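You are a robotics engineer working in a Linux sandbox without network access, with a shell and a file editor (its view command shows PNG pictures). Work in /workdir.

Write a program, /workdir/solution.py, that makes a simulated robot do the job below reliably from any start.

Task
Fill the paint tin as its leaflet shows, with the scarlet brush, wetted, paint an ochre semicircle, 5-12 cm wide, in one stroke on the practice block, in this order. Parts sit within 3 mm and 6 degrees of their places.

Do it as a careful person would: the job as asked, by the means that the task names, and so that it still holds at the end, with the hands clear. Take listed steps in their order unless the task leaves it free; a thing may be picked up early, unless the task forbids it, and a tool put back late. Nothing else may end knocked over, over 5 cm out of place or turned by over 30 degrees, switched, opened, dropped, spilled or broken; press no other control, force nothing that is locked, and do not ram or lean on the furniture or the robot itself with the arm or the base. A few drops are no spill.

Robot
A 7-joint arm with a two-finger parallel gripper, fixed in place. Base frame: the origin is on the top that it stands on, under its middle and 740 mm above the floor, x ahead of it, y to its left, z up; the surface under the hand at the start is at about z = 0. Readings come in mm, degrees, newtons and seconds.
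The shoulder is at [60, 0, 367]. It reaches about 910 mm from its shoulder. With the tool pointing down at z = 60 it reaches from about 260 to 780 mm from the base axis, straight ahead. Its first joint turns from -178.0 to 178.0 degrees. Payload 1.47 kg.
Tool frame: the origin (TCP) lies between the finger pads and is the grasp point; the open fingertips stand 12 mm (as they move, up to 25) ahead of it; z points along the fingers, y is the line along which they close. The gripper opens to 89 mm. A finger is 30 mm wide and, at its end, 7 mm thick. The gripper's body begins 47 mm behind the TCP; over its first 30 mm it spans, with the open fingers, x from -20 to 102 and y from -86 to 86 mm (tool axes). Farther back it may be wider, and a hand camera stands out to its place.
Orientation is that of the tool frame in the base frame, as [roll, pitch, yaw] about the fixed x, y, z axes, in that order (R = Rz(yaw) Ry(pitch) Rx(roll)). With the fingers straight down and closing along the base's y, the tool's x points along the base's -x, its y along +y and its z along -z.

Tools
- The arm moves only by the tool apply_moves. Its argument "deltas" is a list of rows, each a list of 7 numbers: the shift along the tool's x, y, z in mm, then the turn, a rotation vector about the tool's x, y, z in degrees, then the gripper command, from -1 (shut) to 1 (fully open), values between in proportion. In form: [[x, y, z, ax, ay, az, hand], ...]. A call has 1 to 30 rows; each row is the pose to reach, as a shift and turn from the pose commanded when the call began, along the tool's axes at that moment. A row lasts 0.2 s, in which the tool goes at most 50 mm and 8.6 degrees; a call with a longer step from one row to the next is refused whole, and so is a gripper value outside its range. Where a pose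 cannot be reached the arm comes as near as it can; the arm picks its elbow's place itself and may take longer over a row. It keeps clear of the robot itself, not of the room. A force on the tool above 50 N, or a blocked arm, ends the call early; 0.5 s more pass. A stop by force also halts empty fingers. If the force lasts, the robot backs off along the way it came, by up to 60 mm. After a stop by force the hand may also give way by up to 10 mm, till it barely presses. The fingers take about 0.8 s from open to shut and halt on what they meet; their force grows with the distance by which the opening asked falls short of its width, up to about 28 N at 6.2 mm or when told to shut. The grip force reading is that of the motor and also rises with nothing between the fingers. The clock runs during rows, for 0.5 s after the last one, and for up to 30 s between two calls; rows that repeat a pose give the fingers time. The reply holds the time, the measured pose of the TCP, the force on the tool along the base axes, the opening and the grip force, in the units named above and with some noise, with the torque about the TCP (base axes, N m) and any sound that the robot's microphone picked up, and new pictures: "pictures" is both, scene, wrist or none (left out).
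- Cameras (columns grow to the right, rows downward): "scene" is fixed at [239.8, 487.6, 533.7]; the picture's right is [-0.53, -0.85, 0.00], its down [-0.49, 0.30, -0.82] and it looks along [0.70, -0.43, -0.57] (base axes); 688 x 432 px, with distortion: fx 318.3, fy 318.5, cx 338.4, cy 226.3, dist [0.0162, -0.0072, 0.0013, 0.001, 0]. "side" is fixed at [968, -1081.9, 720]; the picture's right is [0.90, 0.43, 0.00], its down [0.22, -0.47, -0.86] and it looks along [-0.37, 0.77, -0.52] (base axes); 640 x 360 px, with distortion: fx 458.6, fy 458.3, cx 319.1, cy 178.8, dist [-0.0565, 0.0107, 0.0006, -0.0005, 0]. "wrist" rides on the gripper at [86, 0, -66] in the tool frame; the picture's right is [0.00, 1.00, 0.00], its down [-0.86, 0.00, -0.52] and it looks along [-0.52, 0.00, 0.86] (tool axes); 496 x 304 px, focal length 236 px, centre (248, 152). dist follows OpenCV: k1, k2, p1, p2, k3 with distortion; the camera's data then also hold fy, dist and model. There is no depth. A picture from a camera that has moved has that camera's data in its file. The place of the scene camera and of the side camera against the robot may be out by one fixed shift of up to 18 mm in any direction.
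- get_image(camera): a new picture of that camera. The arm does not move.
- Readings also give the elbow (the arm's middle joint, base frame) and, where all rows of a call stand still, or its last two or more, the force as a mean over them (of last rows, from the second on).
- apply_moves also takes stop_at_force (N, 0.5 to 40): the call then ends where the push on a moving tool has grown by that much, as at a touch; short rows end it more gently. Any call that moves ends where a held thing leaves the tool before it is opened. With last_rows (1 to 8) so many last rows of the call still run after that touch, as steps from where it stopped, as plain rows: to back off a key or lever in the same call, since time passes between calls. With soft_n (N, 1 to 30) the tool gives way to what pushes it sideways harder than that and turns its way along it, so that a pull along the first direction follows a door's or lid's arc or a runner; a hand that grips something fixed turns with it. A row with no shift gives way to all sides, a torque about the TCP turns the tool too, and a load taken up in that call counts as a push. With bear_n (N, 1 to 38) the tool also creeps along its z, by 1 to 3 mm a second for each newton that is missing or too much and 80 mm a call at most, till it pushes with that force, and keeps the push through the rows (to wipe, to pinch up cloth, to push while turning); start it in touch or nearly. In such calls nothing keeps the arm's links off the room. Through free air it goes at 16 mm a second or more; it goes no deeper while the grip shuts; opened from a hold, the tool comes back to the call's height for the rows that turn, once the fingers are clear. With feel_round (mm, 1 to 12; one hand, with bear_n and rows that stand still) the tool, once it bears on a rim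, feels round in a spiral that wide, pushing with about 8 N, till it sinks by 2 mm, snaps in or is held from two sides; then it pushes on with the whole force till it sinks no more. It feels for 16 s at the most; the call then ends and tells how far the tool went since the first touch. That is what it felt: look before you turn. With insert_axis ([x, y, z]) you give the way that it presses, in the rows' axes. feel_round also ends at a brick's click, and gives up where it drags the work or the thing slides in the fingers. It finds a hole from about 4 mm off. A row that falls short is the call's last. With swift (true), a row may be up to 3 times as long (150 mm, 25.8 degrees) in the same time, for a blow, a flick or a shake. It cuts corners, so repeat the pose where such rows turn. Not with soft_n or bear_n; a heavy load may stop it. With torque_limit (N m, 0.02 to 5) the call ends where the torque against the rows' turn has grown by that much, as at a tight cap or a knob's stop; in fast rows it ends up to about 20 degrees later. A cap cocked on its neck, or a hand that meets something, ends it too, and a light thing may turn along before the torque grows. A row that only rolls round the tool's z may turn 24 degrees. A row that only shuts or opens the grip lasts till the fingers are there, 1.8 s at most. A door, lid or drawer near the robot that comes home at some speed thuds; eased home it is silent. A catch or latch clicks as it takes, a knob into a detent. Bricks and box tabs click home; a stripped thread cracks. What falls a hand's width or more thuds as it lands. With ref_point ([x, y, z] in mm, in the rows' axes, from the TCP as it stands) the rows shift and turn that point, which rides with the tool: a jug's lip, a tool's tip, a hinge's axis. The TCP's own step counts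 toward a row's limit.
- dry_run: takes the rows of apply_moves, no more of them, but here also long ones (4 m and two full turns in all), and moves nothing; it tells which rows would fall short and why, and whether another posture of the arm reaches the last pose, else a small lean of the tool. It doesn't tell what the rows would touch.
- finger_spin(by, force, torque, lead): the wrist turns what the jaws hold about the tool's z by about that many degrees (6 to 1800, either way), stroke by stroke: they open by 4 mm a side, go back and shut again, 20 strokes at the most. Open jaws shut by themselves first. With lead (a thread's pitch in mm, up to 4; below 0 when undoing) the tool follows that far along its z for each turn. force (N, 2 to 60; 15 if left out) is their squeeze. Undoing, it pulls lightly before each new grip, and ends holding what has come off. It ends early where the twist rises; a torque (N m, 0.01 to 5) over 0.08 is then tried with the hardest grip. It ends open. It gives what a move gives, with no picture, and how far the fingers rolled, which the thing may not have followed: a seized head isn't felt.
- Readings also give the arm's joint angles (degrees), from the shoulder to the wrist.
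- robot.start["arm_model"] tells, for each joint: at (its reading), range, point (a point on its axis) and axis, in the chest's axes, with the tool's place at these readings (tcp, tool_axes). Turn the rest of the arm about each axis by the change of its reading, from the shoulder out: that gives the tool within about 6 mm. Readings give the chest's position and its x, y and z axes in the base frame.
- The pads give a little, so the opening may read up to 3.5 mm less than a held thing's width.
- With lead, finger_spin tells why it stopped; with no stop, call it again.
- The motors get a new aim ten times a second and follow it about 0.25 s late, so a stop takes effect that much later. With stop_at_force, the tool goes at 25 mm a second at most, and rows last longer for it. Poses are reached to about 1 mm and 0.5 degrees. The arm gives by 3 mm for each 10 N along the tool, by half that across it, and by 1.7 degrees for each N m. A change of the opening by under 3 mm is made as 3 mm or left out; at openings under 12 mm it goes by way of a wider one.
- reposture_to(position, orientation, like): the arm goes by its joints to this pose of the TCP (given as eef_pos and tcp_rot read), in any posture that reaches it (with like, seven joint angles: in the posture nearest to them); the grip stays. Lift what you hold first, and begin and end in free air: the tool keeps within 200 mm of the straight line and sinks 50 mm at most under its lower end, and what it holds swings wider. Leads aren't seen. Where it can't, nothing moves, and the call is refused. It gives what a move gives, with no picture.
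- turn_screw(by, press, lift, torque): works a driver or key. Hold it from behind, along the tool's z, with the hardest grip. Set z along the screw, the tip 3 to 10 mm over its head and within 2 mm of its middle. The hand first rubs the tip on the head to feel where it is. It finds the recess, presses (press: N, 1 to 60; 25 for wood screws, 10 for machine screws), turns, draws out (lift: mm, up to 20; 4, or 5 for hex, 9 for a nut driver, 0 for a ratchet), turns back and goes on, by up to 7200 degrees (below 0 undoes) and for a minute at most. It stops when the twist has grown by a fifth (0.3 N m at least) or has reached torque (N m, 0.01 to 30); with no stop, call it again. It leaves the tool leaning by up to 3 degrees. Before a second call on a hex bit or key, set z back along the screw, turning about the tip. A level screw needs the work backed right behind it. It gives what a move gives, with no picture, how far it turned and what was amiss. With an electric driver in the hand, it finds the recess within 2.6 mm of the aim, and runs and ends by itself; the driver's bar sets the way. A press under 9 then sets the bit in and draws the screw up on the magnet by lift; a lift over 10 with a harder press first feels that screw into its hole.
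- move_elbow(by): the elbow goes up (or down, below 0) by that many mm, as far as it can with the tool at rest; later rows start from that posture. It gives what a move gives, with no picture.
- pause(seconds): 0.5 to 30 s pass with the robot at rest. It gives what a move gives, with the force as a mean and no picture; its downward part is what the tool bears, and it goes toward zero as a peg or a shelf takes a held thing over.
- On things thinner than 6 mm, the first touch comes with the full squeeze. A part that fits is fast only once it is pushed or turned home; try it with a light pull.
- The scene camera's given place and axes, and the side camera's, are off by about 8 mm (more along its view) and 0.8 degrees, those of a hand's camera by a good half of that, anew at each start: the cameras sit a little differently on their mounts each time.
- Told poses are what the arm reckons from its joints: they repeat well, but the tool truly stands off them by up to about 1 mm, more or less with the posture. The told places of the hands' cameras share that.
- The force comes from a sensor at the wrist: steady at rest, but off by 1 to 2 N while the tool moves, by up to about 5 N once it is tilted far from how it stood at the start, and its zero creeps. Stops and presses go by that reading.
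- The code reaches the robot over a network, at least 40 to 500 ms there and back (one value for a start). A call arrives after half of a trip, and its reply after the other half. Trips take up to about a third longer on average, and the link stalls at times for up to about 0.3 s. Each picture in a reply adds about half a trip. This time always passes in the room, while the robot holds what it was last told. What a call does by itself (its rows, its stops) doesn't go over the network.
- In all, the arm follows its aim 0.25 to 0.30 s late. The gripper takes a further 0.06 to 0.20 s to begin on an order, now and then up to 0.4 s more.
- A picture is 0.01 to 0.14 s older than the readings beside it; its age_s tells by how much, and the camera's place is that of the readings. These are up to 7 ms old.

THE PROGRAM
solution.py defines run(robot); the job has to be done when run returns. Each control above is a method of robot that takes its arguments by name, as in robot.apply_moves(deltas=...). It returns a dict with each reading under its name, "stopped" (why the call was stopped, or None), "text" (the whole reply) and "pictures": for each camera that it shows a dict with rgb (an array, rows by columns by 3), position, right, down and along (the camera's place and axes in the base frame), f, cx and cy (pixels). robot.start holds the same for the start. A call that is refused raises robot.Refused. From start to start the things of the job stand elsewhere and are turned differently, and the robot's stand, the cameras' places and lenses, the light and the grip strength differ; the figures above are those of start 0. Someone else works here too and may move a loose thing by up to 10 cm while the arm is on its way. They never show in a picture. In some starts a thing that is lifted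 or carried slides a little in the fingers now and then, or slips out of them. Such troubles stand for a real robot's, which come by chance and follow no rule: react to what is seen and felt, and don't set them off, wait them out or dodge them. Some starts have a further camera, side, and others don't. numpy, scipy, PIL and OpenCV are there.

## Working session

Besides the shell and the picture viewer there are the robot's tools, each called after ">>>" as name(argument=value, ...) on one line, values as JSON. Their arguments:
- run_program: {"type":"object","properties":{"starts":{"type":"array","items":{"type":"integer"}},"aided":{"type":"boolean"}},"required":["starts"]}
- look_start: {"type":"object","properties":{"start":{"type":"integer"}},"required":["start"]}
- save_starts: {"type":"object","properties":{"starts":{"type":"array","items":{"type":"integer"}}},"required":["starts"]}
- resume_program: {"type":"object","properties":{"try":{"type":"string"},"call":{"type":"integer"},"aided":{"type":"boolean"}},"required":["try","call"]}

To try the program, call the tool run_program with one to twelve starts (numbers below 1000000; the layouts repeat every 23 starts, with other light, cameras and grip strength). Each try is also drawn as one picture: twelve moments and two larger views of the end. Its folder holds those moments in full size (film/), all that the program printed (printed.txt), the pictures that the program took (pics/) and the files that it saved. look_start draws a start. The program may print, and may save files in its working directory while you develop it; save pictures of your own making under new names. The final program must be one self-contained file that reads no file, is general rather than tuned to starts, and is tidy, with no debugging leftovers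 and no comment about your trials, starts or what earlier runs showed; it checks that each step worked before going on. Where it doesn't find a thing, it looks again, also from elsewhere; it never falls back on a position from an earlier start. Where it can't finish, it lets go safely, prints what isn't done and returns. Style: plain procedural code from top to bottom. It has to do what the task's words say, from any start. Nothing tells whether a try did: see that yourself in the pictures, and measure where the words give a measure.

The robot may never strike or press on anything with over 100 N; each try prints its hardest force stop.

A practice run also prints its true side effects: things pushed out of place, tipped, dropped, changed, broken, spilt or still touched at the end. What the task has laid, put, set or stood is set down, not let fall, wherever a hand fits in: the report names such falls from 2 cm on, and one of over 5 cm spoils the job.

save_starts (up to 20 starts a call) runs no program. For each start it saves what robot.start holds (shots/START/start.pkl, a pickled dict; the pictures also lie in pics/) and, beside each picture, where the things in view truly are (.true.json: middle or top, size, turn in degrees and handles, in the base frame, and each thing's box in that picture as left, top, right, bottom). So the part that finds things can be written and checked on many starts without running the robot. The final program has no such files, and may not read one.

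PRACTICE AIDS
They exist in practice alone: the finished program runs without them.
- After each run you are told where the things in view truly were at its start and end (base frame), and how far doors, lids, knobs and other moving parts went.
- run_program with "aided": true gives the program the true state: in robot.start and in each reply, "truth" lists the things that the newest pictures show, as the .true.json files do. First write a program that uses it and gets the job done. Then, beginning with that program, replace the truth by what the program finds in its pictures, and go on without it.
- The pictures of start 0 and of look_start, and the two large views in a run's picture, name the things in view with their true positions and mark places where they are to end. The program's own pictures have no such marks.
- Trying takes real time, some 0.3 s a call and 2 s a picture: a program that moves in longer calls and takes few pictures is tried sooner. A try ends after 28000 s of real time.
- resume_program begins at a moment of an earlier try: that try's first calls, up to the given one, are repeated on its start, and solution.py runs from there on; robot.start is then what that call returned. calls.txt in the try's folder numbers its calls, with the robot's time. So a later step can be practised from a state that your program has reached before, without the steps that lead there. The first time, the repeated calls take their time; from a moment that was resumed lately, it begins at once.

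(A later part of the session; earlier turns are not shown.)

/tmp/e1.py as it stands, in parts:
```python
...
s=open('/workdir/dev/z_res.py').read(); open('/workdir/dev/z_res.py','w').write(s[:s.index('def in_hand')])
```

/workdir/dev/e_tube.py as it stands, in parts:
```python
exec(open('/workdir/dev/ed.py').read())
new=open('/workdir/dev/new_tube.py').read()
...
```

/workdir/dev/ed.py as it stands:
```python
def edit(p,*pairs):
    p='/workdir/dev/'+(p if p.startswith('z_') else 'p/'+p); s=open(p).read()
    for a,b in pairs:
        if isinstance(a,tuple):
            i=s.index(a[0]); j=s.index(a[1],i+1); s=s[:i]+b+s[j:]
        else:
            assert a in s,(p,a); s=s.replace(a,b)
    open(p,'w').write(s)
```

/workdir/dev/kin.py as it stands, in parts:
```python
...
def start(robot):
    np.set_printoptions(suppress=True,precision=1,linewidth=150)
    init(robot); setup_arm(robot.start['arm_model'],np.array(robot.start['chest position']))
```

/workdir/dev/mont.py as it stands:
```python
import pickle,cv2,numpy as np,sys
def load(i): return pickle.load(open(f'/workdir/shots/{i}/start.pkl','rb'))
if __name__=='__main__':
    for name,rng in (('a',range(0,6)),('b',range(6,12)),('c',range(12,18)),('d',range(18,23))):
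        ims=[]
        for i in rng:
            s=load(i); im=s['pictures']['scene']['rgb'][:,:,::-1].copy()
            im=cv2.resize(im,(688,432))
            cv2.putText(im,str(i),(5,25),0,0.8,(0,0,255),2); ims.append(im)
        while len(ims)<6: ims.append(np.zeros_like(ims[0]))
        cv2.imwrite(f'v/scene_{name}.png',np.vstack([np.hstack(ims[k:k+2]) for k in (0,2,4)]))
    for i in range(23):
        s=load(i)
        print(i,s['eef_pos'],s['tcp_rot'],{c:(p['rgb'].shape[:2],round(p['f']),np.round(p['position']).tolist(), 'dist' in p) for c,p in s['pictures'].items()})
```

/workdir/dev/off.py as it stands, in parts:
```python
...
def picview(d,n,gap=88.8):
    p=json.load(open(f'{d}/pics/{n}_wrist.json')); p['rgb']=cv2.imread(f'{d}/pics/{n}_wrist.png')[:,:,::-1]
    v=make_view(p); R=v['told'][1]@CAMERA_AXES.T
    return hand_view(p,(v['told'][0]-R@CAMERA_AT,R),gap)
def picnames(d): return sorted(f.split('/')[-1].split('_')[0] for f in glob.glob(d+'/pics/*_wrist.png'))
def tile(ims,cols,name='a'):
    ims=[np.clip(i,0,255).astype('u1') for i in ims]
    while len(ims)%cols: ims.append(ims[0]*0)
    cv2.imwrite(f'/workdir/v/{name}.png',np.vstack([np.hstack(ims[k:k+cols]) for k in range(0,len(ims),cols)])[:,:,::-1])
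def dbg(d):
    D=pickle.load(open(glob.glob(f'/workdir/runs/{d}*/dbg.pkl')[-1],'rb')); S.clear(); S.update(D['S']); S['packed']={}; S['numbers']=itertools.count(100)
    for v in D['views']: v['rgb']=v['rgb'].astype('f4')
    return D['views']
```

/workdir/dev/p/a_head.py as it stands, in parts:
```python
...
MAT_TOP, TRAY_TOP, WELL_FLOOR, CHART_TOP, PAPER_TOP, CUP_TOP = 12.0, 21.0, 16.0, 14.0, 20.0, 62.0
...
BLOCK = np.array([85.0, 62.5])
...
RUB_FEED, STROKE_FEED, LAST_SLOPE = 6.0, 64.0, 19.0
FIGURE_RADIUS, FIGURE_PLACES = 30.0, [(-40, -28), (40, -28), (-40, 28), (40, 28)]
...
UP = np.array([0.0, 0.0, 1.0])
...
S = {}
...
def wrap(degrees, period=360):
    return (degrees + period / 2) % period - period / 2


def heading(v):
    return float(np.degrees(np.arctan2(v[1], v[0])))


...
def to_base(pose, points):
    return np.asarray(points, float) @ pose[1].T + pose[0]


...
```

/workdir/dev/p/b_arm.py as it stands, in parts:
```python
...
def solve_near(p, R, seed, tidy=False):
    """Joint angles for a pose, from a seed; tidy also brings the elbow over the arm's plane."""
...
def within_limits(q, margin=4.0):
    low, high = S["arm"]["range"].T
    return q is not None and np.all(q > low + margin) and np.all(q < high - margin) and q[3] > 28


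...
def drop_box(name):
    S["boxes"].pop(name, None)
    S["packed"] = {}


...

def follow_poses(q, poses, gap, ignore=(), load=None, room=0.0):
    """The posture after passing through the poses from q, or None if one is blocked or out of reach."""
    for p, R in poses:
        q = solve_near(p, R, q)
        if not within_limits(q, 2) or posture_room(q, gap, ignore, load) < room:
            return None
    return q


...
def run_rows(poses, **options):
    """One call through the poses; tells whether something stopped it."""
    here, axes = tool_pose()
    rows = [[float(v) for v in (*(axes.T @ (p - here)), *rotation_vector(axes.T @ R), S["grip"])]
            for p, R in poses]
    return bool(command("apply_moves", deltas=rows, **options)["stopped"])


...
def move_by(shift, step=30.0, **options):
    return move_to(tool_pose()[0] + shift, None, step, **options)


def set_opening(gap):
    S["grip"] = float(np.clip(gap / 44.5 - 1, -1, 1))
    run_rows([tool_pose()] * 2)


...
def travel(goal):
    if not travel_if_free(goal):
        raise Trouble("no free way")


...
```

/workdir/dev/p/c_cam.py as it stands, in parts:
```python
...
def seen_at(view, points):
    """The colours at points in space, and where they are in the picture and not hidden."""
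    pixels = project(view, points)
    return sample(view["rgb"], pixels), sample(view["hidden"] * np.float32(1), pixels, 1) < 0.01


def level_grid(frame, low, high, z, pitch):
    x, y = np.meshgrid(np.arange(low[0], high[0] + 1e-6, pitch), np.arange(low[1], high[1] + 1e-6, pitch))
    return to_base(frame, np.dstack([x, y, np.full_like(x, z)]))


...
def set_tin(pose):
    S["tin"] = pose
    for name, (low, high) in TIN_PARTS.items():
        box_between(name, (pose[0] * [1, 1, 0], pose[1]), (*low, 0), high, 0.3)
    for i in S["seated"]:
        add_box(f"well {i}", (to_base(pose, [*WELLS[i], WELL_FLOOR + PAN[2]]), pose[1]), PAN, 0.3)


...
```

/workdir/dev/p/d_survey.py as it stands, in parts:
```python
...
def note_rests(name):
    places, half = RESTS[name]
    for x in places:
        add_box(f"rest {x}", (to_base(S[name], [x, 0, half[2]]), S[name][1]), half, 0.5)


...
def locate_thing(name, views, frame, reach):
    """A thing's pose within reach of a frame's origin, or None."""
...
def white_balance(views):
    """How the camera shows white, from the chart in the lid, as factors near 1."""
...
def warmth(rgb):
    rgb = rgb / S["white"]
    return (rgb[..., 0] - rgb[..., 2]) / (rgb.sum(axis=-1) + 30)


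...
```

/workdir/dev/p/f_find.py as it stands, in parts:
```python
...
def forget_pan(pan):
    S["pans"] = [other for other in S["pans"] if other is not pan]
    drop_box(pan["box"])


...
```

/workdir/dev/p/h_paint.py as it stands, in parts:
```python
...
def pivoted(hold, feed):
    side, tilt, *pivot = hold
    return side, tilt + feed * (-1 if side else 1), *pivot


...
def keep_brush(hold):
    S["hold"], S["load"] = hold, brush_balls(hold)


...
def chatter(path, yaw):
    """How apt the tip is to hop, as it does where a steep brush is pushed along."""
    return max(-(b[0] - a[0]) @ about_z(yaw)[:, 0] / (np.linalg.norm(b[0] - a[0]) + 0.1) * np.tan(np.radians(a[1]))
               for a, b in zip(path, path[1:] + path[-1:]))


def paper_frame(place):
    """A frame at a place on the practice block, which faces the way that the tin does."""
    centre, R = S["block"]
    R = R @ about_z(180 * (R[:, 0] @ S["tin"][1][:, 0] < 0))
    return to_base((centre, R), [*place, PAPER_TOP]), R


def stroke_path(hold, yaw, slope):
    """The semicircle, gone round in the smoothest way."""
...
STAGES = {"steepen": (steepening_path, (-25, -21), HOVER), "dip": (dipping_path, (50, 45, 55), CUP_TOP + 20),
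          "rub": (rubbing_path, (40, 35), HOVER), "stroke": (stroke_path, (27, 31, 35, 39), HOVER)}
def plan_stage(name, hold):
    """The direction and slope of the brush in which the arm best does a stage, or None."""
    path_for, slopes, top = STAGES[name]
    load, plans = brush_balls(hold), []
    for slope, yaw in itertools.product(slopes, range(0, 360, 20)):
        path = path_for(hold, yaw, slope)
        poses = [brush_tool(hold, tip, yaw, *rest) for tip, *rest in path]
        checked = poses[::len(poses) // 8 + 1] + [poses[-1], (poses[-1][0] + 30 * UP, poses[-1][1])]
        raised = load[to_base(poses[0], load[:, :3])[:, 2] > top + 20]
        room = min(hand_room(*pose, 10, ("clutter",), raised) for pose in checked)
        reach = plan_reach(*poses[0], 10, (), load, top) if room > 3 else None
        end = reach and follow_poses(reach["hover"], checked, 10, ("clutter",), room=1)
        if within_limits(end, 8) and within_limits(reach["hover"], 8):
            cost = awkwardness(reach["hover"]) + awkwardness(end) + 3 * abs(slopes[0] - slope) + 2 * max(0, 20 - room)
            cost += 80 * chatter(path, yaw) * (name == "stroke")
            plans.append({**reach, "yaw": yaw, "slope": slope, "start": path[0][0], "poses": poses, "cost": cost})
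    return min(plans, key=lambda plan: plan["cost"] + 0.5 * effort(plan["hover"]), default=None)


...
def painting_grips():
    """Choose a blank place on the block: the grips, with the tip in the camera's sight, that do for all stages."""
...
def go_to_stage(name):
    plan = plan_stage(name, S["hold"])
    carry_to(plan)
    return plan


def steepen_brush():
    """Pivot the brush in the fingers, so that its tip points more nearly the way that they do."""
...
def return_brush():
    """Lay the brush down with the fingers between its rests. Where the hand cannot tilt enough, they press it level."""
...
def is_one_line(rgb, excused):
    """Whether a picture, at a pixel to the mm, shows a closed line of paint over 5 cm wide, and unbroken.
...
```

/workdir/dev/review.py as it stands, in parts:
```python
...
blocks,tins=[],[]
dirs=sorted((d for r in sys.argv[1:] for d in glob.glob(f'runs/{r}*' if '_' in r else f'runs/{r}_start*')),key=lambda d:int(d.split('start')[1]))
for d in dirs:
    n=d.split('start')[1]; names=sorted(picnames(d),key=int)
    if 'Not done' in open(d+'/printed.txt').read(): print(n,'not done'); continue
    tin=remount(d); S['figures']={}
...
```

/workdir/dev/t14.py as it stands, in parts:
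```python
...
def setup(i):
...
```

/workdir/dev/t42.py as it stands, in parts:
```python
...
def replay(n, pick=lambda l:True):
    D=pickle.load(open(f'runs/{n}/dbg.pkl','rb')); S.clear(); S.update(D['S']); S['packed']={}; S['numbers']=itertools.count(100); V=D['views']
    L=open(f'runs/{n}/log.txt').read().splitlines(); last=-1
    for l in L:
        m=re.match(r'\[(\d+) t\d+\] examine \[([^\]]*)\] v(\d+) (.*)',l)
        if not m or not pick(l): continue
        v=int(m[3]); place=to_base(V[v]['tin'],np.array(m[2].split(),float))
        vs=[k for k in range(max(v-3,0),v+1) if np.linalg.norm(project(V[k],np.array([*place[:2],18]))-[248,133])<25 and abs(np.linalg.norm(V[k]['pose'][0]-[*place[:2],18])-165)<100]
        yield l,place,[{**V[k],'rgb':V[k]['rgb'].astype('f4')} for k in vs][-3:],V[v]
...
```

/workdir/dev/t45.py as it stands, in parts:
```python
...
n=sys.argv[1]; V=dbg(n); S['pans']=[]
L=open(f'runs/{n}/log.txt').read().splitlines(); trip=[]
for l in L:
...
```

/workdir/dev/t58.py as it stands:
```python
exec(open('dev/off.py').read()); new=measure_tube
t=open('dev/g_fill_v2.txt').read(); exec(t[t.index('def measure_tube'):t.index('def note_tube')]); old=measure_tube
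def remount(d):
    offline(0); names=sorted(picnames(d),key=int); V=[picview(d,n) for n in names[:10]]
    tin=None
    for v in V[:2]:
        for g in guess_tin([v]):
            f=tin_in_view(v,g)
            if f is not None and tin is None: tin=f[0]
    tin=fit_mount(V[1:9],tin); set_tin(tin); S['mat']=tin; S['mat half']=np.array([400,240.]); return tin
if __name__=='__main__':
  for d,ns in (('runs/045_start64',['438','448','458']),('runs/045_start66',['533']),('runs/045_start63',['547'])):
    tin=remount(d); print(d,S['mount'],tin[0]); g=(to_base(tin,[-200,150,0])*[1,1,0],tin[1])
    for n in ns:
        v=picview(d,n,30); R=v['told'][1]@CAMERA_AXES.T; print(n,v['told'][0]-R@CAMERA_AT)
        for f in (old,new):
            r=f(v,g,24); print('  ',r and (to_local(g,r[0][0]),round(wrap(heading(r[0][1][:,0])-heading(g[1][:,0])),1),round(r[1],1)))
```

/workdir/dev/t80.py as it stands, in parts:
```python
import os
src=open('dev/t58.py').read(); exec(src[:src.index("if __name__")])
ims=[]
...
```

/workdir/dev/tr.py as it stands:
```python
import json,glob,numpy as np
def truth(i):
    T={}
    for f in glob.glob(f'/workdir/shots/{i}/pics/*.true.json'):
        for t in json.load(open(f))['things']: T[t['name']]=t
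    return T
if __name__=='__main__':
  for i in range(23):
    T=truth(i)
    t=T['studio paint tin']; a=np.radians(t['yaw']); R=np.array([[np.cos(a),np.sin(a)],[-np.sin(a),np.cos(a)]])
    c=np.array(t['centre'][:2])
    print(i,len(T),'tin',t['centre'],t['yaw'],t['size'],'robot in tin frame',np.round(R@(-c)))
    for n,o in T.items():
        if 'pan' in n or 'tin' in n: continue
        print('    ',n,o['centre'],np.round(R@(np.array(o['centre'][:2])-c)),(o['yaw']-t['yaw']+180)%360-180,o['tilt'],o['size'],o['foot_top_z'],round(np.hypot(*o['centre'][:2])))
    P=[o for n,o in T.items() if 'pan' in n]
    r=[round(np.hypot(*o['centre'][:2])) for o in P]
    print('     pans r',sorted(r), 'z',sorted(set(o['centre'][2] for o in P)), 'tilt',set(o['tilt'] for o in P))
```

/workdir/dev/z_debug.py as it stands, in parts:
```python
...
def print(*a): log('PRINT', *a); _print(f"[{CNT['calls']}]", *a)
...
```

```bash
cd /workdir && cat > solution.py <<'EOF'
def run(robot):
    print(robot.start["text"])
    print(robot.start["stopped"])
EOF
ls runs/074_start95/pics | tail -30 | tr '\n' ' '; python3 - <<'EOF'
import re,glob
for d in sorted(glob.glob('/workdir/runs/0[4-7]*_start*/calls.txt')):
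    if not re.search(r'/(043|045|065|066|068|074)_',d): continue
    L=[l.split() for l in open(d) if l[0].isdigit()]
    t=[float(l[1]) for l in L]; n=[l[3] for l in L]
    out=[]
    for k in range(len(L)):
        if n[k]=='pause' and k>len(L)-200:
            seq=[(n[j][0],round(t[j]-t[j-1],1)) for j in range(k+1,min(k+24,len(L)))]
            r=[j for j in range(len(seq)-2) if all(s[0]=='a' and s[1]>4.8 for s in seq[j:j+3])]
            if r: out.append(' '.join(f'{a}{b}' for a,b in seq[r[-1]+4:r[-1]+11]))
    print(d.split('/')[-2],' | '.join(out))
EOF
```

```text
497_wrist.json 497_wrist.png 515_wrist.json 515_wrist.png 517_wrist.json 517_wrist.png 527_wrist.json 527_wrist.png 539_wrist.json 539_wrist.png 542_wrist.json 542_wrist.png 544_wrist.json 544_wrist.png 548_wrist.json 548_wrist.png 550_wrist.json 550_wrist.png 553_wrist.json 553_wrist.png 571_wrist.json 571_wrist.png 573_wrist.json 573_wrist.png 582_wrist.json 582_wrist.png 595_wrist.json 595_wrist.png 597_wrist.json 597_wrist.png 043_start46 r1.3 a0.8 r2.5 r2.7 r0.9 a8.4 a1.6
043_start47 r3.5 a0.9 r4.1 a8.3 a1.7 r1.1 r1.9
043_start48 r3.5 a0.9 r4.0 a8.4 a1.7 r0.9 r2.0
043_start49 r1.5 r1.4 a0.8 r2.9 a8.6 a1.6 r1.6
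043_start50 r2.2 r1.3 a0.8 r3.3 a8.5 a1.7 r1.5
043_start51 r1.6 r1.3 a0.9 r2.8 a8.6 a1.7 r1.2
043_start52 r2.4 r2.3 a0.9 r3.1 a8.7 a1.7 r1.3
043_start53 r3.4 a0.9 r4.0 a8.4 a1.6 r0.9 r1.9
043_start54 r1.6 r1.4 a1.0 r3.0 a8.7 a1.8 r1.5
043_start55 r1.2 r1.2 a0.8 r2.6 a8.5 a1.6 r2.2
045_start56 r3.9 a1.0 r2.8 a8.4 a1.7 r1.6 r1.5
045_start57 r2.4 r1.4 a1.8 r2.9 a8.7 a1.8 r1.4
045_start58 r3.6 a0.9 r4.4 a8.6 a1.7 r1.0 r2.9
045_start59 r1.7 r1.6 a1.0 r2.8 a8.8 a1.9 r1.4
045_start60 r2.1 r1.3 a0.8 r3.5 a8.6 a1.6 r1.3
045_start61 r1.7 r1.5 a1.0 r2.8 a8.6 a1.8 r1.5
045_start62 r1.3 r1.2 a0.9 r2.3 a5.0 a4.7 r3.8
045_start63 
045_start64 r3.7 a1.2 r4.2 a8.7 a1.9 r1.1 r2.2
045_start65 r1.7 r1.5 a1.0 r2.7 a8.7 a1.8 r1.6
045_start66 
045_start67 r1.4 r1.2 a0.9 r2.2 a5.1 a4.9 r3.8
065_start68 r3.7 a1.0 r4.1 a8.6 a1.7 r1.1 r2.0
065_start69 r1.8 a1.1 r4.7 a8.8 a2.0 r1.2 r3.1
065_start70 r3.8 a1.1 r4.4 a8.6 a2.0 r1.2 r2.2
065_start71 r3.6 a0.9 r4.3 a8.4 a1.7 r1.0 r2.0
065_start72 r2.2 r1.2 a1.6 r2.6 a8.5 a1.6 r1.2
065_start73 r1.5 r1.3 a1.0 p1.7 r2.7 a1.1 a6.7 | r1.6 r1.5 a0.9 r2.9 a8.7 a1.7 r1.5
065_start74 r1.5 r1.4 a0.9 r2.6 a8.5 a1.6 r1.3
065_start75 r1.5 r1.3 a0.8 r2.8 a8.5 a1.6 r1.4
065_start76 r3.8 a1.2 r4.4 a8.7 a2.0 r1.2 r2.3
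065_start77 r1.6 r1.5 a0.9 r3.1 a8.6 a1.8 r1.4
065_start78 r1.9 r1.8 a1.2 r3.3 a9.1 a2.0 r1.8
065_start79 r3.8 a0.9 r2.6 a8.4 a1.6 r1.5 r1.5
066_start78 r1.8 r1.8 a1.2 r2.7 a5.8 a5.2 r4.3
068_start80 r2.2 r2.1 a0.8 r2.8 a8.5 a1.6 r1.4
068_start81 r2.3 a1.8 r4.3 a8.5 a1.7 r1.1 r1.9
068_start82 r2.5 r1.5 a1.9 r3.1 a8.8 a1.9 r1.5
068_start83 r1.4 r1.3 a0.9 r3.3 a8.6 a1.7 r1.4
068_start84 r1.6 r1.4 a0.9 r2.7 a8.6 a1.7 r1.3
068_start85 r2.5 r1.6 a1.0 r3.7 a8.8 a1.7 r1.5
068_start86 
068_start87 r3.7 a0.9 r4.0 a8.4 a1.7 r1.0 r1.9
068_start88 r1.9 r1.7 a1.1 r3.2 a8.9 a1.9 r1.6
068_start89 r2.1 r1.4 a1.5 r3.1 a8.5 a1.6 r1.4
068_start90 r1.4 r1.6 a1.0 r2.4 a5.4 a4.8 r4.0
068_start91 r3.5 a0.8 r4.2 a8.3 a1.7 r0.9 r1.9
074_start100 r1.7 r1.6 a1.0 r3.0 r2.8 r2.7 r2.8
074_start101 r2.2 r1.1 a0.8 r3.7 a4.9 a4.9 r3.7
074_start102 r3.9 a0.8 r3.5 a8.4 a1.6 r1.6 r1.5
074_start86 r1.5 a0.8 r3.7 r1.9 a8.6 a1.5 r1.2 | r2.2 a1.6 r4.0 a8.4 a1.6 r0.8 r1.9
074_start92 r1.7 a1.0 r4.9 a8.6 a1.8 r1.1 r3.1
074_start93 r3.4 a0.8 r4.3 a8.4 a1.5 r0.9 r1.9
074_start94 r4.0 a1.2 r5.0 a8.6 a2.0 r1.3 r2.4
074_start95 r2.4 r1.4 a1.7 r3.5 a2.6 a1.8 r2.6 | r1.7 r1.6 a1.0 r3.0 a8.7 a1.7 r1.4
074_start96 r1.5 r1.4 a1.0 r3.2 a8.6 a1.7 r1.6
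074_start97 r2.3 r1.4 a0.8 r3.8 a8.5 a1.7 r1.3
074_start98 r1.8 r1.4 a0.9 r4.0 a8.7 a1.7 r1.5
074_start99 r3.6 a0.9 r4.8 a8.4 a1.7 r1.0 r1.9
```

>>> resume_program(try="074_start95", call=475)

```text
start 95: the program ran to its end; ended at 978 s after 0 calls; force stops 0; side effects: none; picture: runs/075_start95/film.png
truly, at the start (base frame, mm): studio paint tin middle [230.0, 360.0, 17.0], turned -90.0 degrees; lemon yellow whole pan middle [247.0, 553.0, 18.0], turned 79.0 degrees; yellow ochre whole pan middle [129.0, 636.0, 11.0], turned 50.0 degrees; orange whole pan middle [454.0, 579.0, 18.0], turned 126.0 degrees; cadmium red whole pan middle [281.0, 724.0, 18.0], turned -98.0 degrees; rose whole pan middle [63.0, 560.0, 6.0], turned 177.0 degrees; violet whole pan middle [200.0, 514.0, 18.0], turned 165.0 degrees; cobalt blue whole pan middle [331.0, 706.0, 18.0], turned 2.0 degrees; turquoise whole pan middle [222.0, 743.0, 18.0], turned -116.0 degrees; sap green whole pan middle [150.0, 493.0, 18.0], turned -147.0 degrees; burnt umber whole pan middle [200.0, 678.0, 18.0], turned 47.0 degrees; lamp black whole pan middle [127.0, 692.0, 6.0], turned 170.0 degrees; chinese white whole pan middle [469.0, 382.0, 16.0], turned -119.0 degrees; travel brush tube middle [380.0, 560.0, 24.0], turned -90.0 degrees; scarlet brush middle [320.0, 85.0, 27.0], turned 90.0 degrees; practice block middle [220.0, 155.0, 16.0], turned -90.0 degrees
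truly, at the end (base frame, mm): studio paint tin middle [230.0, 360.0, 17.0], turned -90.0 degrees; lemon yellow whole pan middle [265.0, 419.0, 22.0], turned 90.0 degrees; yellow ochre whole pan middle [266.0, 396.0, 22.0], turned -90.0 degrees; orange whole pan middle [265.0, 372.0, 22.0], turned 90.0 degrees; cadmium red whole pan middle [266.0, 348.0, 22.0], turned 90.0 degrees; rose whole pan middle [266.0, 324.0, 22.0], turned 90.0 degrees; violet whole pan middle [266.0, 301.0, 22.0], turned 90.0 degrees; cobalt blue whole pan middle [220.0, 419.0, 22.0], turned 90.0 degrees; turquoise whole pan middle [220.0, 396.0, 22.0], turned -90.0 degrees; sap green whole pan middle [219.0, 372.0, 22.0], turned -90.0 degrees; burnt umber whole pan middle [219.0, 348.0, 22.0], turned 90.0 degrees; lamp black whole pan middle [220.0, 324.0, 22.0], turned 90.0 degrees; chinese white whole pan middle [220.0, 300.0, 22.0], turned 90.0 degrees; travel brush tube middle [183.0, 360.0, 20.0], turned -90.0 degrees; scarlet brush middle [248.0, 126.0, 72.0], turned -80.0 degrees; practice block middle [220.0, 155.0, 16.0], turned -90.0 degrees
time: 977.6
eef_pos: [247.6, 125.4, 76.4]
tcp_rot: [179.9, -1.3, 99.9]
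wrist_force: [0.5, 1.4, 1.2]
ft_torque: [-0.1, 0.09, 0.0]
finger_gap: 9.6
grasp_force: 28.2
joint angles: [43.9, 0.1, -4.1, 176.5, 21.9, 2.8, -82.0]
elbow: [100.8, 34.0, 659.9]
out of reach, approached as far as the arm can: row 5 (row 5: the arm can't take that pose from this posture; short by 7.0 mm and 2.0 degrees)
joints allow a turn about the tool's z of: [260.0, -90.0]
chest position: [0.1, -0.0, 367.0]
chest axes: [[1.0, 0.0, 0.0], [0.0, 1.0, 0.0], [0.0, 0.0, 1.0]]
None
```

```bash
cd /workdir && cp dev/sol_v5.py solution.py; cat dev/t17.py; sed -n 1,110p dev/p/g_fill.py; python3 -c "
import pickle; s=pickle.load(open('/workdir/shots/0/start.pkl','rb')); print(s['arm_model']['range'])"
```

```text
__name__='x'; exec(open('dev/t14.py').read())
for i in map(int,sys.argv[1:]):
    setup(i); t=time.time()
    for p in list(S['pans']): forget_pan(p)
    S['seated']=set(range(12)); set_tin(S['tin']); drop_box('tube'); note_rests('brush'); S['brush home']=S['brush']; out=[]
    try:
        plans=painting_grips()
        if not plans: raise Trouble('no grips')
        plan=min(plans,key=lambda p:p["cost"]); out.append(f"place {S['figure place']} hold {np.round(plan['hold']).tolist()} j4 {plan['hover'][3]:.0f}"); set_opening(30); travel(plan['hover']); drop_box('brush'); set_opening(10); S['width']=0; keep_brush(plan['hold'])
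        steepen_brush(); out.append(f"steep {to_local(S['tin'],S['free place']).round()[:2]}")
        for n in list(STAGES)[1:]:
            p=go_to_stage(n); out.append(f"{n} y{wrap(p['yaw']-heading(S['tin'][1][:,0])):.0f} s{p['slope']} c{p['cost']:.0f}")
            if n=='stroke': out.append(f"chat {chatter(stroke_path(0,p[chr(121)+chr(97)+chr(119)],p[chr(115)+chr(108)+chr(111)+chr(112)+chr(101)]),p[chr(121)+chr(97)+chr(119)]):.2f} room {min(hand_room(*x,10,('clutter',)) for x in p['poses']):.0f} step {max(np.linalg.norm(rotation_vector(a[1].T@b[1])) for a,b in zip(p['poses'],p['poses'][1:])):.1f} {max(np.linalg.norm(a[0]-b[0]) for a,b in zip(p['poses'],p['poses'][1:])):.0f}"); run_rows(p['poses'])
            keep_brush(pivoted(S['hold'],{'dip':0,'rub':6,'stroke':STROKE_FEED-1}[n]))
        move_by(UP*25); return_brush(); out.append(f"ret {np.degrees(np.arccos(-tool_pose()[1][2,2])):.0f} of {S['hold'][1]}")
    except Trouble as e: out.append(str(e))
    print(i,round(time.time()-t),' | '.join(out))
# ---------------------------------------------------------------- taking and setting down

def lowest(R, gap, load=None):
    """How far below the TCP the hand and its load reach."""
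    balls = hand_balls(gap) if load is None else np.r_[hand_balls(gap), load]
    return -float((balls[:, :3] @ R[2] - balls[:, 3]).min())


def plan_reach(p, R, gap, ignore=(), load=None, top=HOVER):
    """How to come down to a pose with the fingers at an opening, or None where the arm cannot."""
    ignore = (*ignore, "clutter")
    q = posture_for(p, R, gap, ignore)
    if q is not None:
        rise = max(top + lowest(R, gap, load) - p[2], 12)
        for way in (UP - R[2, 1] * R[:, 1], -R[:, 2]):
            lift = way * rise / way[2]
            hover = follow_poses(q, [(p + lift * t, R) for t in (0.1, 0.25, 0.5, 0.75, 1)], gap, ignore)
            if hover is not None and posture_room(hover, gap, (), load) > 2:
                return {"tool": (p, R), "gap": gap, "lift": lift, "hover": hover, "load": load}
    return None


def hover_over(reach):
    """Go to the top of a reach with empty fingers, and take a picture there."""
    set_opening(reach["gap"])
    travel(reach["hover"])
    return look()


def take(reach, width):
    """Come down on a thing, shut the fingers on it and lift it."""
    p, R = reach["tool"]
    move_to(p + reach["lift"], R)
    S["way out"] = p + reach["lift"]
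    if move_to(p, R, 5, stop_at_force=5):
        raise Trouble("the fingers met something on the way down")
    set_opening(0)
    if abs(opening() - width) > 2:
        set_opening(reach["gap"])
        raise Trouble("the fingers did not shut on the thing")
    S["load"], S["width"] = reach["load"], opening()
    withdraw(12)
    check_hold()


def check_hold():
    if opening() < S["width"] - 3:
        raise Trouble("the thing slipped out of the fingers")


def withdraw(step=20):
    if S["way out"] is not None:
        move_to(S["way out"], None, step)
        S["way out"] = None


def touch_down(p, R, force, beyond=4.0):
    """Lower what is held towards a pose until it touches: how far above the pose that was."""
    move_to(np.array([p[0], p[1], tool_pose()[0][2]]), R)
    move_to(p - beyond * UP, R, 1.5, stop_at_force=force)
    check_hold()
    return tool_pose()[0][2] - p[2]


def let_go(gap):
    set_opening(gap)
    S["load"] = S["held"] = None
    withdraw()


def carry_to(reach):
    if reach is None:
        raise Trouble("the place cannot be reached")
    travel(reach["hover"])
    S["way out"] = reach["tool"][0] + reach["lift"]
    check_hold()


def free_places(clearance):
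    """Level places on the mat or in front of it, with room round them and in easy reach, nearest first."""
    here, places = tool_pose()[0], []
    for place in to_base(S["mat"], grid_points(np.arange(-360, 361, 20), np.arange(-280, 141, 20), (0,))):
        above = np.array([[*place[:2], 18, clearance], [*place[:2], 140, 115]])
        if (320 < np.linalg.norm((place - S["shoulder"])[:2]) < 600
                and room_around(above, ("table", "mat", "clutter")) > 0
                and on_mat(place, clearance) == on_mat(place, -clearance)):
            places.append(place + UP * MAT_TOP * on_mat(place))
    return sorted(places, key=lambda place: np.linalg.norm(place - here) + np.linalg.norm(place - S["tin"][0]))


def set_aside(tilt, clearance=50):
    """Lay what is held on a free place, with the tool at a tilt: the place.

    Where it touches too high, something has come to lie there, and another place is tried.
    """
    load, gap, yaw = S["load"], opening() + 12, heading(tool_pose()[1][:, 1]) + 90
    middle, occupied = load[:, :3].mean(axis=0), []
    for place in free_places(clearance)[:60]:
        if any(np.linalg.norm(place - other) < clearance + 20 for other in occupied):
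            continue
        reaches = []
        for R in (hand_down(yaw + more, tilt) for more in range(0, 360, 45)):
            p = place - R @ middle * [1, 1, 0] - UP * (load[:, :3] @ R[2] - load[:, 3]).min()
            reaches.append(plan_reach(p, R, gap, (), load))
        if any(reaches):
            reach = min(filter(None, reaches), key=lambda option: effort(option["hover"]))
            carry_to(reach)
            if touch_down(*reach["tool"], 3, 8) < 6 or len(occupied) == 2:
                let_go(gap)
                return place
[[-175.0, 175.0], [-116.0, 118.0], [-175.0, 175.0], [-3.0, 181.0], [-175.0, 175.0], [-95.0, 178.0], [-175.0, 175.0]]
```

```bash
cd /workdir && cat dev/t14.py | head -40; cat > dev/t83.py <<'EOF'
__name__='x'; exec(open('dev/t14.py').read())
def margins(p):
    q=p['hover']; qs=[]
    for pose in p['poses']:
        q=solve_near(*pose,q); qs.append(q)
    qs=np.array(qs); low,high=S['arm']['range'].T; m=np.minimum(qs-low,high-qs).min(axis=0)
    return f"m{m.min():.0f}(j{m.argmin()+1})"
for i in map(int,sys.argv[1:]):
    setup(i); t=time.time()
    for p in list(S['pans']): forget_pan(p)
    S['seated']=set(range(12)); set_tin(S['tin']); drop_box('tube'); note_rests('brush'); S['brush home']=S['brush']; out=[]
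    try:
        plan=min(painting_grips(),key=lambda p:p["cost"]); out.append(f"{S['figure place']} t{plan['hold'][1]}"); set_opening(30); travel(plan['hover']); drop_box('brush'); set_opening(10); S['width']=0; keep_brush(plan['hold'])
        steepen_brush()
        for n in list(STAGES)[1:]:
            p=go_to_stage(n); out.append(f"{n} y{wrap(p['yaw']-heading(S['tin'][1][:,0])):.0f} s{p['slope']} c{p['cost']:.0f} {margins(p)}")
            if n=='stroke': out.append(f"chat {chatter(stroke_path(0,p['yaw'],p['slope']),p['yaw']):.2f}"); run_rows(p['poses'])
            keep_brush(pivoted(S['hold'],{'dip':0,'rub':6,'stroke':STROKE_FEED-1}[n]))
        move_by(UP*25); return_brush()
    except Trouble as e: out.append(str(e))
    print(i,round(time.time()-t),' | '.join(out),flush=True)
EOF
(python3 dev/t83.py 0 1 2 3 4 5 6 7 8 9 10 11 > /tmp/a.txt 2>&1 &  python3 dev/t83.py 12 13 14 15 16 17 18 19 20 21 22 > /tmp/b.txt 2>&1; wait); cat /tmp/a.txt /tmp/b.txt
```

```text
exec(open('dev/off.py').read()); exec(open('dev/fake.py').read())
# planning with true poses
def setup(i):
    T,tin=fake(i); r=S['robot']; begin(r); set_tin(tin); room_obstacles(); keep_above(CLUTTER_TOP)
    S['mat']=(to_base(tin,[0,75,0]),tin[1]); S['mat half']=np.array([400,160.]); box_between('mat',S['mat'],[-400,-160,0],[400,160,12],.5); leaflet_box(tin,-220,220,266)
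    for n,xy in (('block',(205,-10)),('cup',(150,140)),('tube',(-200,150)),('brush',(275,90))): set_thing(n,(to_base(tin,[*xy,0]),tin[1]))
    for k,n in enumerate(NAMES):
        t=T[n+' whole pan']; R=about_z(t['yaw']); c=np.array(t['centre'],float); l=to_local(tin,c)
        if t['tilt'] in (90,180): R=R@about_y(t['tilt']); c[2]=round(c[2]-4)//12*12+(9.5 if t['tilt']==90 else 5.5)
        elif t['tilt']: R=turn(tin[1][:,0],t['tilt']*(1 if l[1]<0 else -1))@R; c[2]=np.abs(R[2])@PAN
        else: c[2]=t['foot_top_z'][0]+5.5
        note_pan((c,R),k)
    return T
if __name__=='__main__':
  for i in map(int,sys.argv[1:]):
    setup(i); out=[]; t=time.time()
    for k in range(12):
        pan=pan_for(k); plan=direct_plan(k,pan) or turning_plan(pan)
        if plan is None: out.append(f'{k}:NONE'); forget_pan(pan); continue
        try:
            set_opening(plan['gap']); travel(plan['hover']); forget_pan(pan); S['load']=plan['load']; S['width']=0; set_opening(pan_width(plan['grip'][0]))
            if 'side' in plan: carry_to(plan_seating(k,plan['side'],S['load'])); S['way out']=None; S['load']=None
            else:
                pl=set_aside(plan['laying tilt']); out.append(f"{k}:t{tilt_of(pan['pose']):.0f} g{np.round(plan['grip']).astype(int).tolist()} l{plan['laying tilt']:.0f} c{plan['cost']:.0f}")
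        except Trouble as e: out.append(f'{k}:{e}'); S['load']=None
        S['seated'].add(k); set_tin(S['tin'])
    print(i,round(time.time()-t),S['robot'].calls,' | '.join(out))
0 12 (-40, -28) t-19 | dip y-95 s50 c2 m69(j2) | rub y-15 s40 c1 m33(j7) | stroke y-115 s27 c51 m56(j2) | chat 0.36
1 9 (-40, -28) t-22 | dip y-80 s50 c2 m62(j2) | rub y-20 s40 c1 m39(j7) | stroke y-120 s27 c48 m51(j2) | chat 0.34
2 9 (-40, -28) t-22 | dip y-80 s50 c2 m62(j2) | rub y-20 s40 c1 m39(j7) | stroke y-120 s27 c48 m51(j2) | chat 0.34
3 12 (-40, 28) t-19 | dip y90 s50 c2 m32(j7) | rub y110 s40 c1 m28(j7) | stroke y10 s31 c73 m5(j4) | chat 0.42
4 13 (-40, 28) t0 | dip y91 s50 c4 m38(j7) | rub y111 s40 c1 m32(j7) | stroke y11 s35 c82 m12(j4) | chat 0.44
5 12 (-40, 28) t-19 | dip y90 s50 c2 m32(j7) | rub y110 s40 c1 m28(j7) | stroke y10 s31 c73 m5(j4) | chat 0.42
6 14 (-40, 28) t0 | dip y-6 s50 c6 m31(j4) | rub y-26 s40 c1 m25(j4) | stroke y-146 s35 c79 m9(j4) | chat 0.39
7 10 (-40, -28) t-22 | dip y-80 s50 c2 m62(j2) | rub y-20 s40 c1 m39(j7) | stroke y-120 s27 c48 m51(j2) | chat 0.34
8 14 (-40, 28) t0 | dip y-84 s50 c4 m25(j4) | rub y-24 s40 c1 m24(j4) | stroke y-144 s35 c75 m7(j4) | chat 0.38
9 13 (-40, 28) t0 | dip y-90 s50 c3 m21(j4) | rub y-30 s40 c0 m20(j4) | stroke y30 s35 c80 m7(j4) | chat 0.41
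10 14 (-40, 28) t-10 | dip y96 s50 c4 m36(j7) | rub y116 s40 c1 m30(j7) | stroke y-44 s27 c59 m9(j4) | chat 0.29
11 13 (-40, 28) t0 | dip y-85 s50 c4 m24(j4) | rub y-25 s40 c1 m23(j4) | stroke y-145 s35 c75 m7(j4) | chat 0.38
12 9 (-40, -28) t-22 | dip y-175 s50 c1 m68(j2) | rub y-155 s40 c0 m33(j4) | stroke y-115 s27 c50 m52(j2) | chat 0.36
13 13 (-40, 28) t-19 | dip y90 s50 c2 m32(j7) | rub y110 s40 c1 m28(j7) | stroke y10 s31 c74 m5(j4) | chat 0.42
14 13 (-40, 28) t0 | dip y90 s50 c4 m37(j7) | rub y110 s40 c1 m31(j7) | stroke y10 s35 c83 m12(j4) | chat 0.44
15 13 (-40, 28) t0 | dip y89 s50 c4 m30(j7) | rub y109 s40 c1 m27(j7) | stroke y29 s35 c85 m13(j4) | chat 0.41
16 13 (-40, 28) t0 | dip y-90 s50 c3 m21(j4) | rub y-30 s40 c0 m20(j4) | stroke y30 s35 c80 m7(j4) | chat 0.41
17 9 (-40, -28) t-22 | dip y-175 s50 c1 m68(j2) | rub y-155 s40 c0 m33(j4) | stroke y-115 s27 c50 m52(j2) | chat 0.36
18 6 (-40, -28) t-22 | dip y-80 s50 c2 m57(j2) | rub y-20 s40 c1 m39(j7) | stroke y-120 s27 c47 m47(j2) | chat 0.34
19 12 (-40, 28) t0 | dip y92 s50 c4 m30(j7) | rub y112 s40 c1 m27(j7) | stroke y32 s35 c79 m11(j4) | chat 0.40
20 14 (-40, 28) t0 | dip y95 s50 c5 m26(j7) | rub y95 s40 c2 m40(j7) | stroke y15 s35 c80 m11(j4) | chat 0.43
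21 13 (-40, 28) t0 | dip y-90 s50 c3 m21(j4) | rub y-30 s40 c0 m20(j4) | stroke y30 s35 c80 m7(j4) | chat 0.41
22 9 (-40, -28) t-22 | dip y-80 s50 c2 m62(j2) | rub y-20 s40 c1 m39(j7) | stroke y-120 s27 c48 m51(j2) | chat 0.34
```

```bash
cd /workdir && python3 - <<'EOF'
exec(open('/workdir/dev/ed.py').read())
edit('b_arm.py',
('def follow_poses(q, poses, gap, ignore=(), load=None, room=0.0):','def follow_poses(q, poses, gap, ignore=(), load=None, room=0.0, margin=2.0):'),
('if not within_limits(q, 2) or posture_room','if not within_limits(q, margin) or posture_room'))
edit('h_paint.py',
('poses[::len(poses) // 8 + 1]','poses[::len(poses) // 17 + 1]'),
('''checked, 10, ("clutter",), room=1)
        if within_limits(end, 8) and within_limits''','''checked, 10, ("clutter",), room=1, margin=8)
        if end is not None and within_limits'''))
EOF
(python3 dev/t83.py 0 1 2 3 4 5 6 7 8 9 10 11 > /tmp/a.txt 2>&1 &  python3 dev/t83.py 12 13 14 15 16 17 18 19 20 21 22 > /tmp/b.txt 2>&1; wait); cat /tmp/a.txt /tmp/b.txt | awk -F'|' '{print $1,"|",$4,$5,$6}'; grep -l is_one_line dev/*.py
```

```text
0 17 (-40, -28) t-19  |  stroke y-115 s27 c50 m56(j2)   chat 0.36 
1 13 (-40, -28) t-22  |  stroke y-120 s27 c47 m51(j2)   chat 0.34 
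2 13 (-40, -28) t-22  |  stroke y-120 s27 c47 m51(j2)   chat 0.34 
3 18 (-40, 28) t0  |  stroke y30 s35 c80 m11(j4)   chat 0.41 
4 18 (-40, 28) t0  |  stroke y11 s27 c75 m9(j4)   chat 0.39 
5 19 (-40, 28) t0  |  stroke y30 s35 c79 m11(j4)   chat 0.41 
6 18 (-40, 28) t0  |  stroke y-146 s35 c78 m9(j4)   chat 0.39 
7 13 (-40, -28) t-22  |  stroke y-120 s27 c47 m51(j2)   chat 0.34 
8 17 (-40, 28) t0  |  stroke y-124 s35 c78 m9(j4)   chat 0.39 
9 15 (-40, 28) t-22  |  stroke y30 s31 c72 m9(j4)   chat 0.38 
10 20 (-40, 28) t0  |  stroke y-44 s27 c68 m9(j4)   chat 0.29 
11 18 (-40, 28) t0  |  stroke y-125 s35 c78 m9(j4)   chat 0.40 
12 12 (-40, -28) t-22  |  stroke y-115 s27 c49 m52(j2)   chat 0.36 
13 18 (-40, 28) t0  |  stroke y30 s35 c79 m11(j4)   chat 0.41 
14 17 (-40, 28) t0  |  stroke y10 s27 c76 m9(j4)   chat 0.39 
15 17 (-40, 28) t0  |  stroke y29 s35 c83 m13(j4)   chat 0.41 
16 16 (-40, 28) t-22  |  stroke y30 s31 c72 m9(j4)   chat 0.38 
17 13 (-40, -28) t-22  |  stroke y-115 s27 c49 m52(j2)   chat 0.36 
18 9 (-40, -28) t-22  |  stroke y-120 s27 c47 m47(j2)   chat 0.34 
19 16 (-40, 28) t0  |  stroke y32 s35 c78 m11(j4)   chat 0.40 
20 18 (-40, 28) t0  |  stroke y15 s35 c81 m11(j4)   chat 0.43 
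21 15 (-40, 28) t-22  |  stroke y30 s31 c72 m9(j4)   chat 0.38 
22 13 (-40, -28) t-22  |  stroke y-120 s27 c47 m51(j2)   chat 0.34 
dev/sol_v1.py
dev/sol_v2.py
dev/sol_v3.py
dev/sol_v4.py
dev/sol_v5.py
dev/t40.py
```

```bash
cd /workdir && cat dev/t40.py; grep -n "margin=8\|// 17" dev/p/h_paint.py; cmp solution.py dev/sol_v5.py && echo "solution = v5"
```

```text
exec(open('dev/off.py').read())
ims=[]
for n in ['038_start0/','038_start12/','038_start2/','038_start24/','036_start0/','036_start12/','036_start18/','036_start2/','036_start24/','036_start7/']:
    D=pickle.load(open(f'runs/{n}dbg.pkl','rb')); S.clear(); S.update(D['S'])
    L=open(f'runs/{n}log.txt').read().splitlines(); v=int([l for l in L if 'painted' in l][-1].split(' v')[1]); view=D['views'][v]; view['rgb']=view['rgb'].astype('f4')
    for place in ((-41,29),(41,29),(-41,-29),(41,-29)):
        points = level_grid(paper_frame(place), (-42, -30), (42, 30), 0, 1)
        rgb, visible = seen_at(view, points)
        if (warmth(rgb) > np.percentile(warmth(rgb), 15) + 0.06).sum()<400: continue
        r=[int(is_one_line(rgb,~visible|(np.linalg.norm(points-to_base(paper_frame(place),[x,-15,0]),axis=2)<17))) for x in (-30,30)]
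        im=cv2.resize(rgb[::-1],None,fx=2,fy=2); cv2.putText(im,str(r),(2,14),0,.5,(0,0,255)); ims.append(im)
tile(ims,7)
112:        checked = poses[::len(poses) // 17 + 1] + [poses[-1], (poses[-1][0] + 30 * UP, poses[-1][1])]
116:        end = reach and follow_poses(reach["hover"], checked, 10, ("clutter",), room=1, margin=8)
solution = v5
```

```bash
cd /workdir && cat > dev/t84.py <<'EOF'
import os
src=open('dev/t58.py').read(); exec(src[:src.index("if __name__")])
F=[]
def keep(name,view,frame):
    rgb,vis=seen_at(view,level_grid(frame,(-42,-30),(42,30),0,1))
    if (warmth(rgb)>np.percentile(warmth(rgb),15)+0.06).sum()>1200: F.append((name,rgb,vis,S['white']))
for n in ['038_start0','038_start12','038_start2','038_start24','036_start0','036_start12','036_start18','036_start2','036_start24','036_start7']:
    D=pickle.load(open(f'runs/{n}/dbg.pkl','rb')); S.clear(); S.update(D['S'])
    L=open(f'runs/{n}/log.txt').read().splitlines(); v=int([l for l in L if 'painted' in l][-1].split(' v')[1]); view=D['views'][v]; view['rgb']=view['rgb'].astype('f4')
    for k,place in enumerate(((-41,29),(41,29),(-41,-29),(41,-29))): keep(f"{n[1:3]}_{n.split('start')[1]}{'abcd'[k]}",view,paper_frame(place))
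    del D
for d in sorted(d for r in ('043','045','065','066','068','074') for d in glob.glob(f'runs/{r}_start*')):
    if 'Not done' in open(d+'/printed.txt').read(): continue
    n=d.split('start')[1]; names=sorted(picnames(d),key=int); tin=remount(d)
    S['white']=white_balance([picview(d,k) for k in names[9:22]])
    guess=(to_base(tin,[205,-10,0])*[1,1,0],tin[1])
    for nm in names[::-1][1:8]:
        v=picview(d,nm); blk=locate_thing('block',[v],guess,60)
        if blk is not None and seen_at(v,level_grid(blk,-BLOCK,BLOCK,PAPER_TOP,4))[1].mean()>0.9: break
    S['block']=blk
    for k,place in enumerate(FIGURE_PLACES): keep(f"{n}{'abcd'[k]}",v,paper_frame(place))
pickle.dump(F,open('dev/figs.pkl','wb')); print(len(F))
EOF
timeout 560 python3 dev/t84.py
```

```text
85
```

```bash
cd /workdir && cat > dev/t85.py <<'EOF'
exec(open('dev/off.py').read())
F=pickle.load(open('dev/figs.pkl','rb')); ims=[]
x,y=np.meshgrid(np.arange(-42,43),np.arange(-30,31))
for name,rgb,vis,white in F:
    S['white']=white
    r=[int(is_one_line(rgb,~vis|(np.hypot(x-s,y+15)<17))) for s in (-30,30)]
    paper=np.percentile(rgb[...,1],90); dens=np.log(paper/(cv2.GaussianBlur(rgb[...,1],(0,0),0.7)+1))
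    line=warmth(rgb)>np.percentile(warmth(rgb),15)+0.06; core=distance_transform_edt(line)>4.5
    low=np.percentile(dens[core],10)
    c=cv2.applyColorMap(np.clip(dens/low/3.2*255,0,255).astype('u1'),cv2.COLORMAP_TURBO)[::-1,:,::-1]
    c=cv2.resize(c,None,fx=2,fy=2,interpolation=cv2.INTER_CUBIC); cv2.putText(c,f'{name} {r[0]}{r[1]} p{paper:.0f}',(2,11),0,.42,(255,255,255)); ims.append(c)
tile(ims,9)
EOF
python3 dev/t85.py
```

```text
(no output)
```

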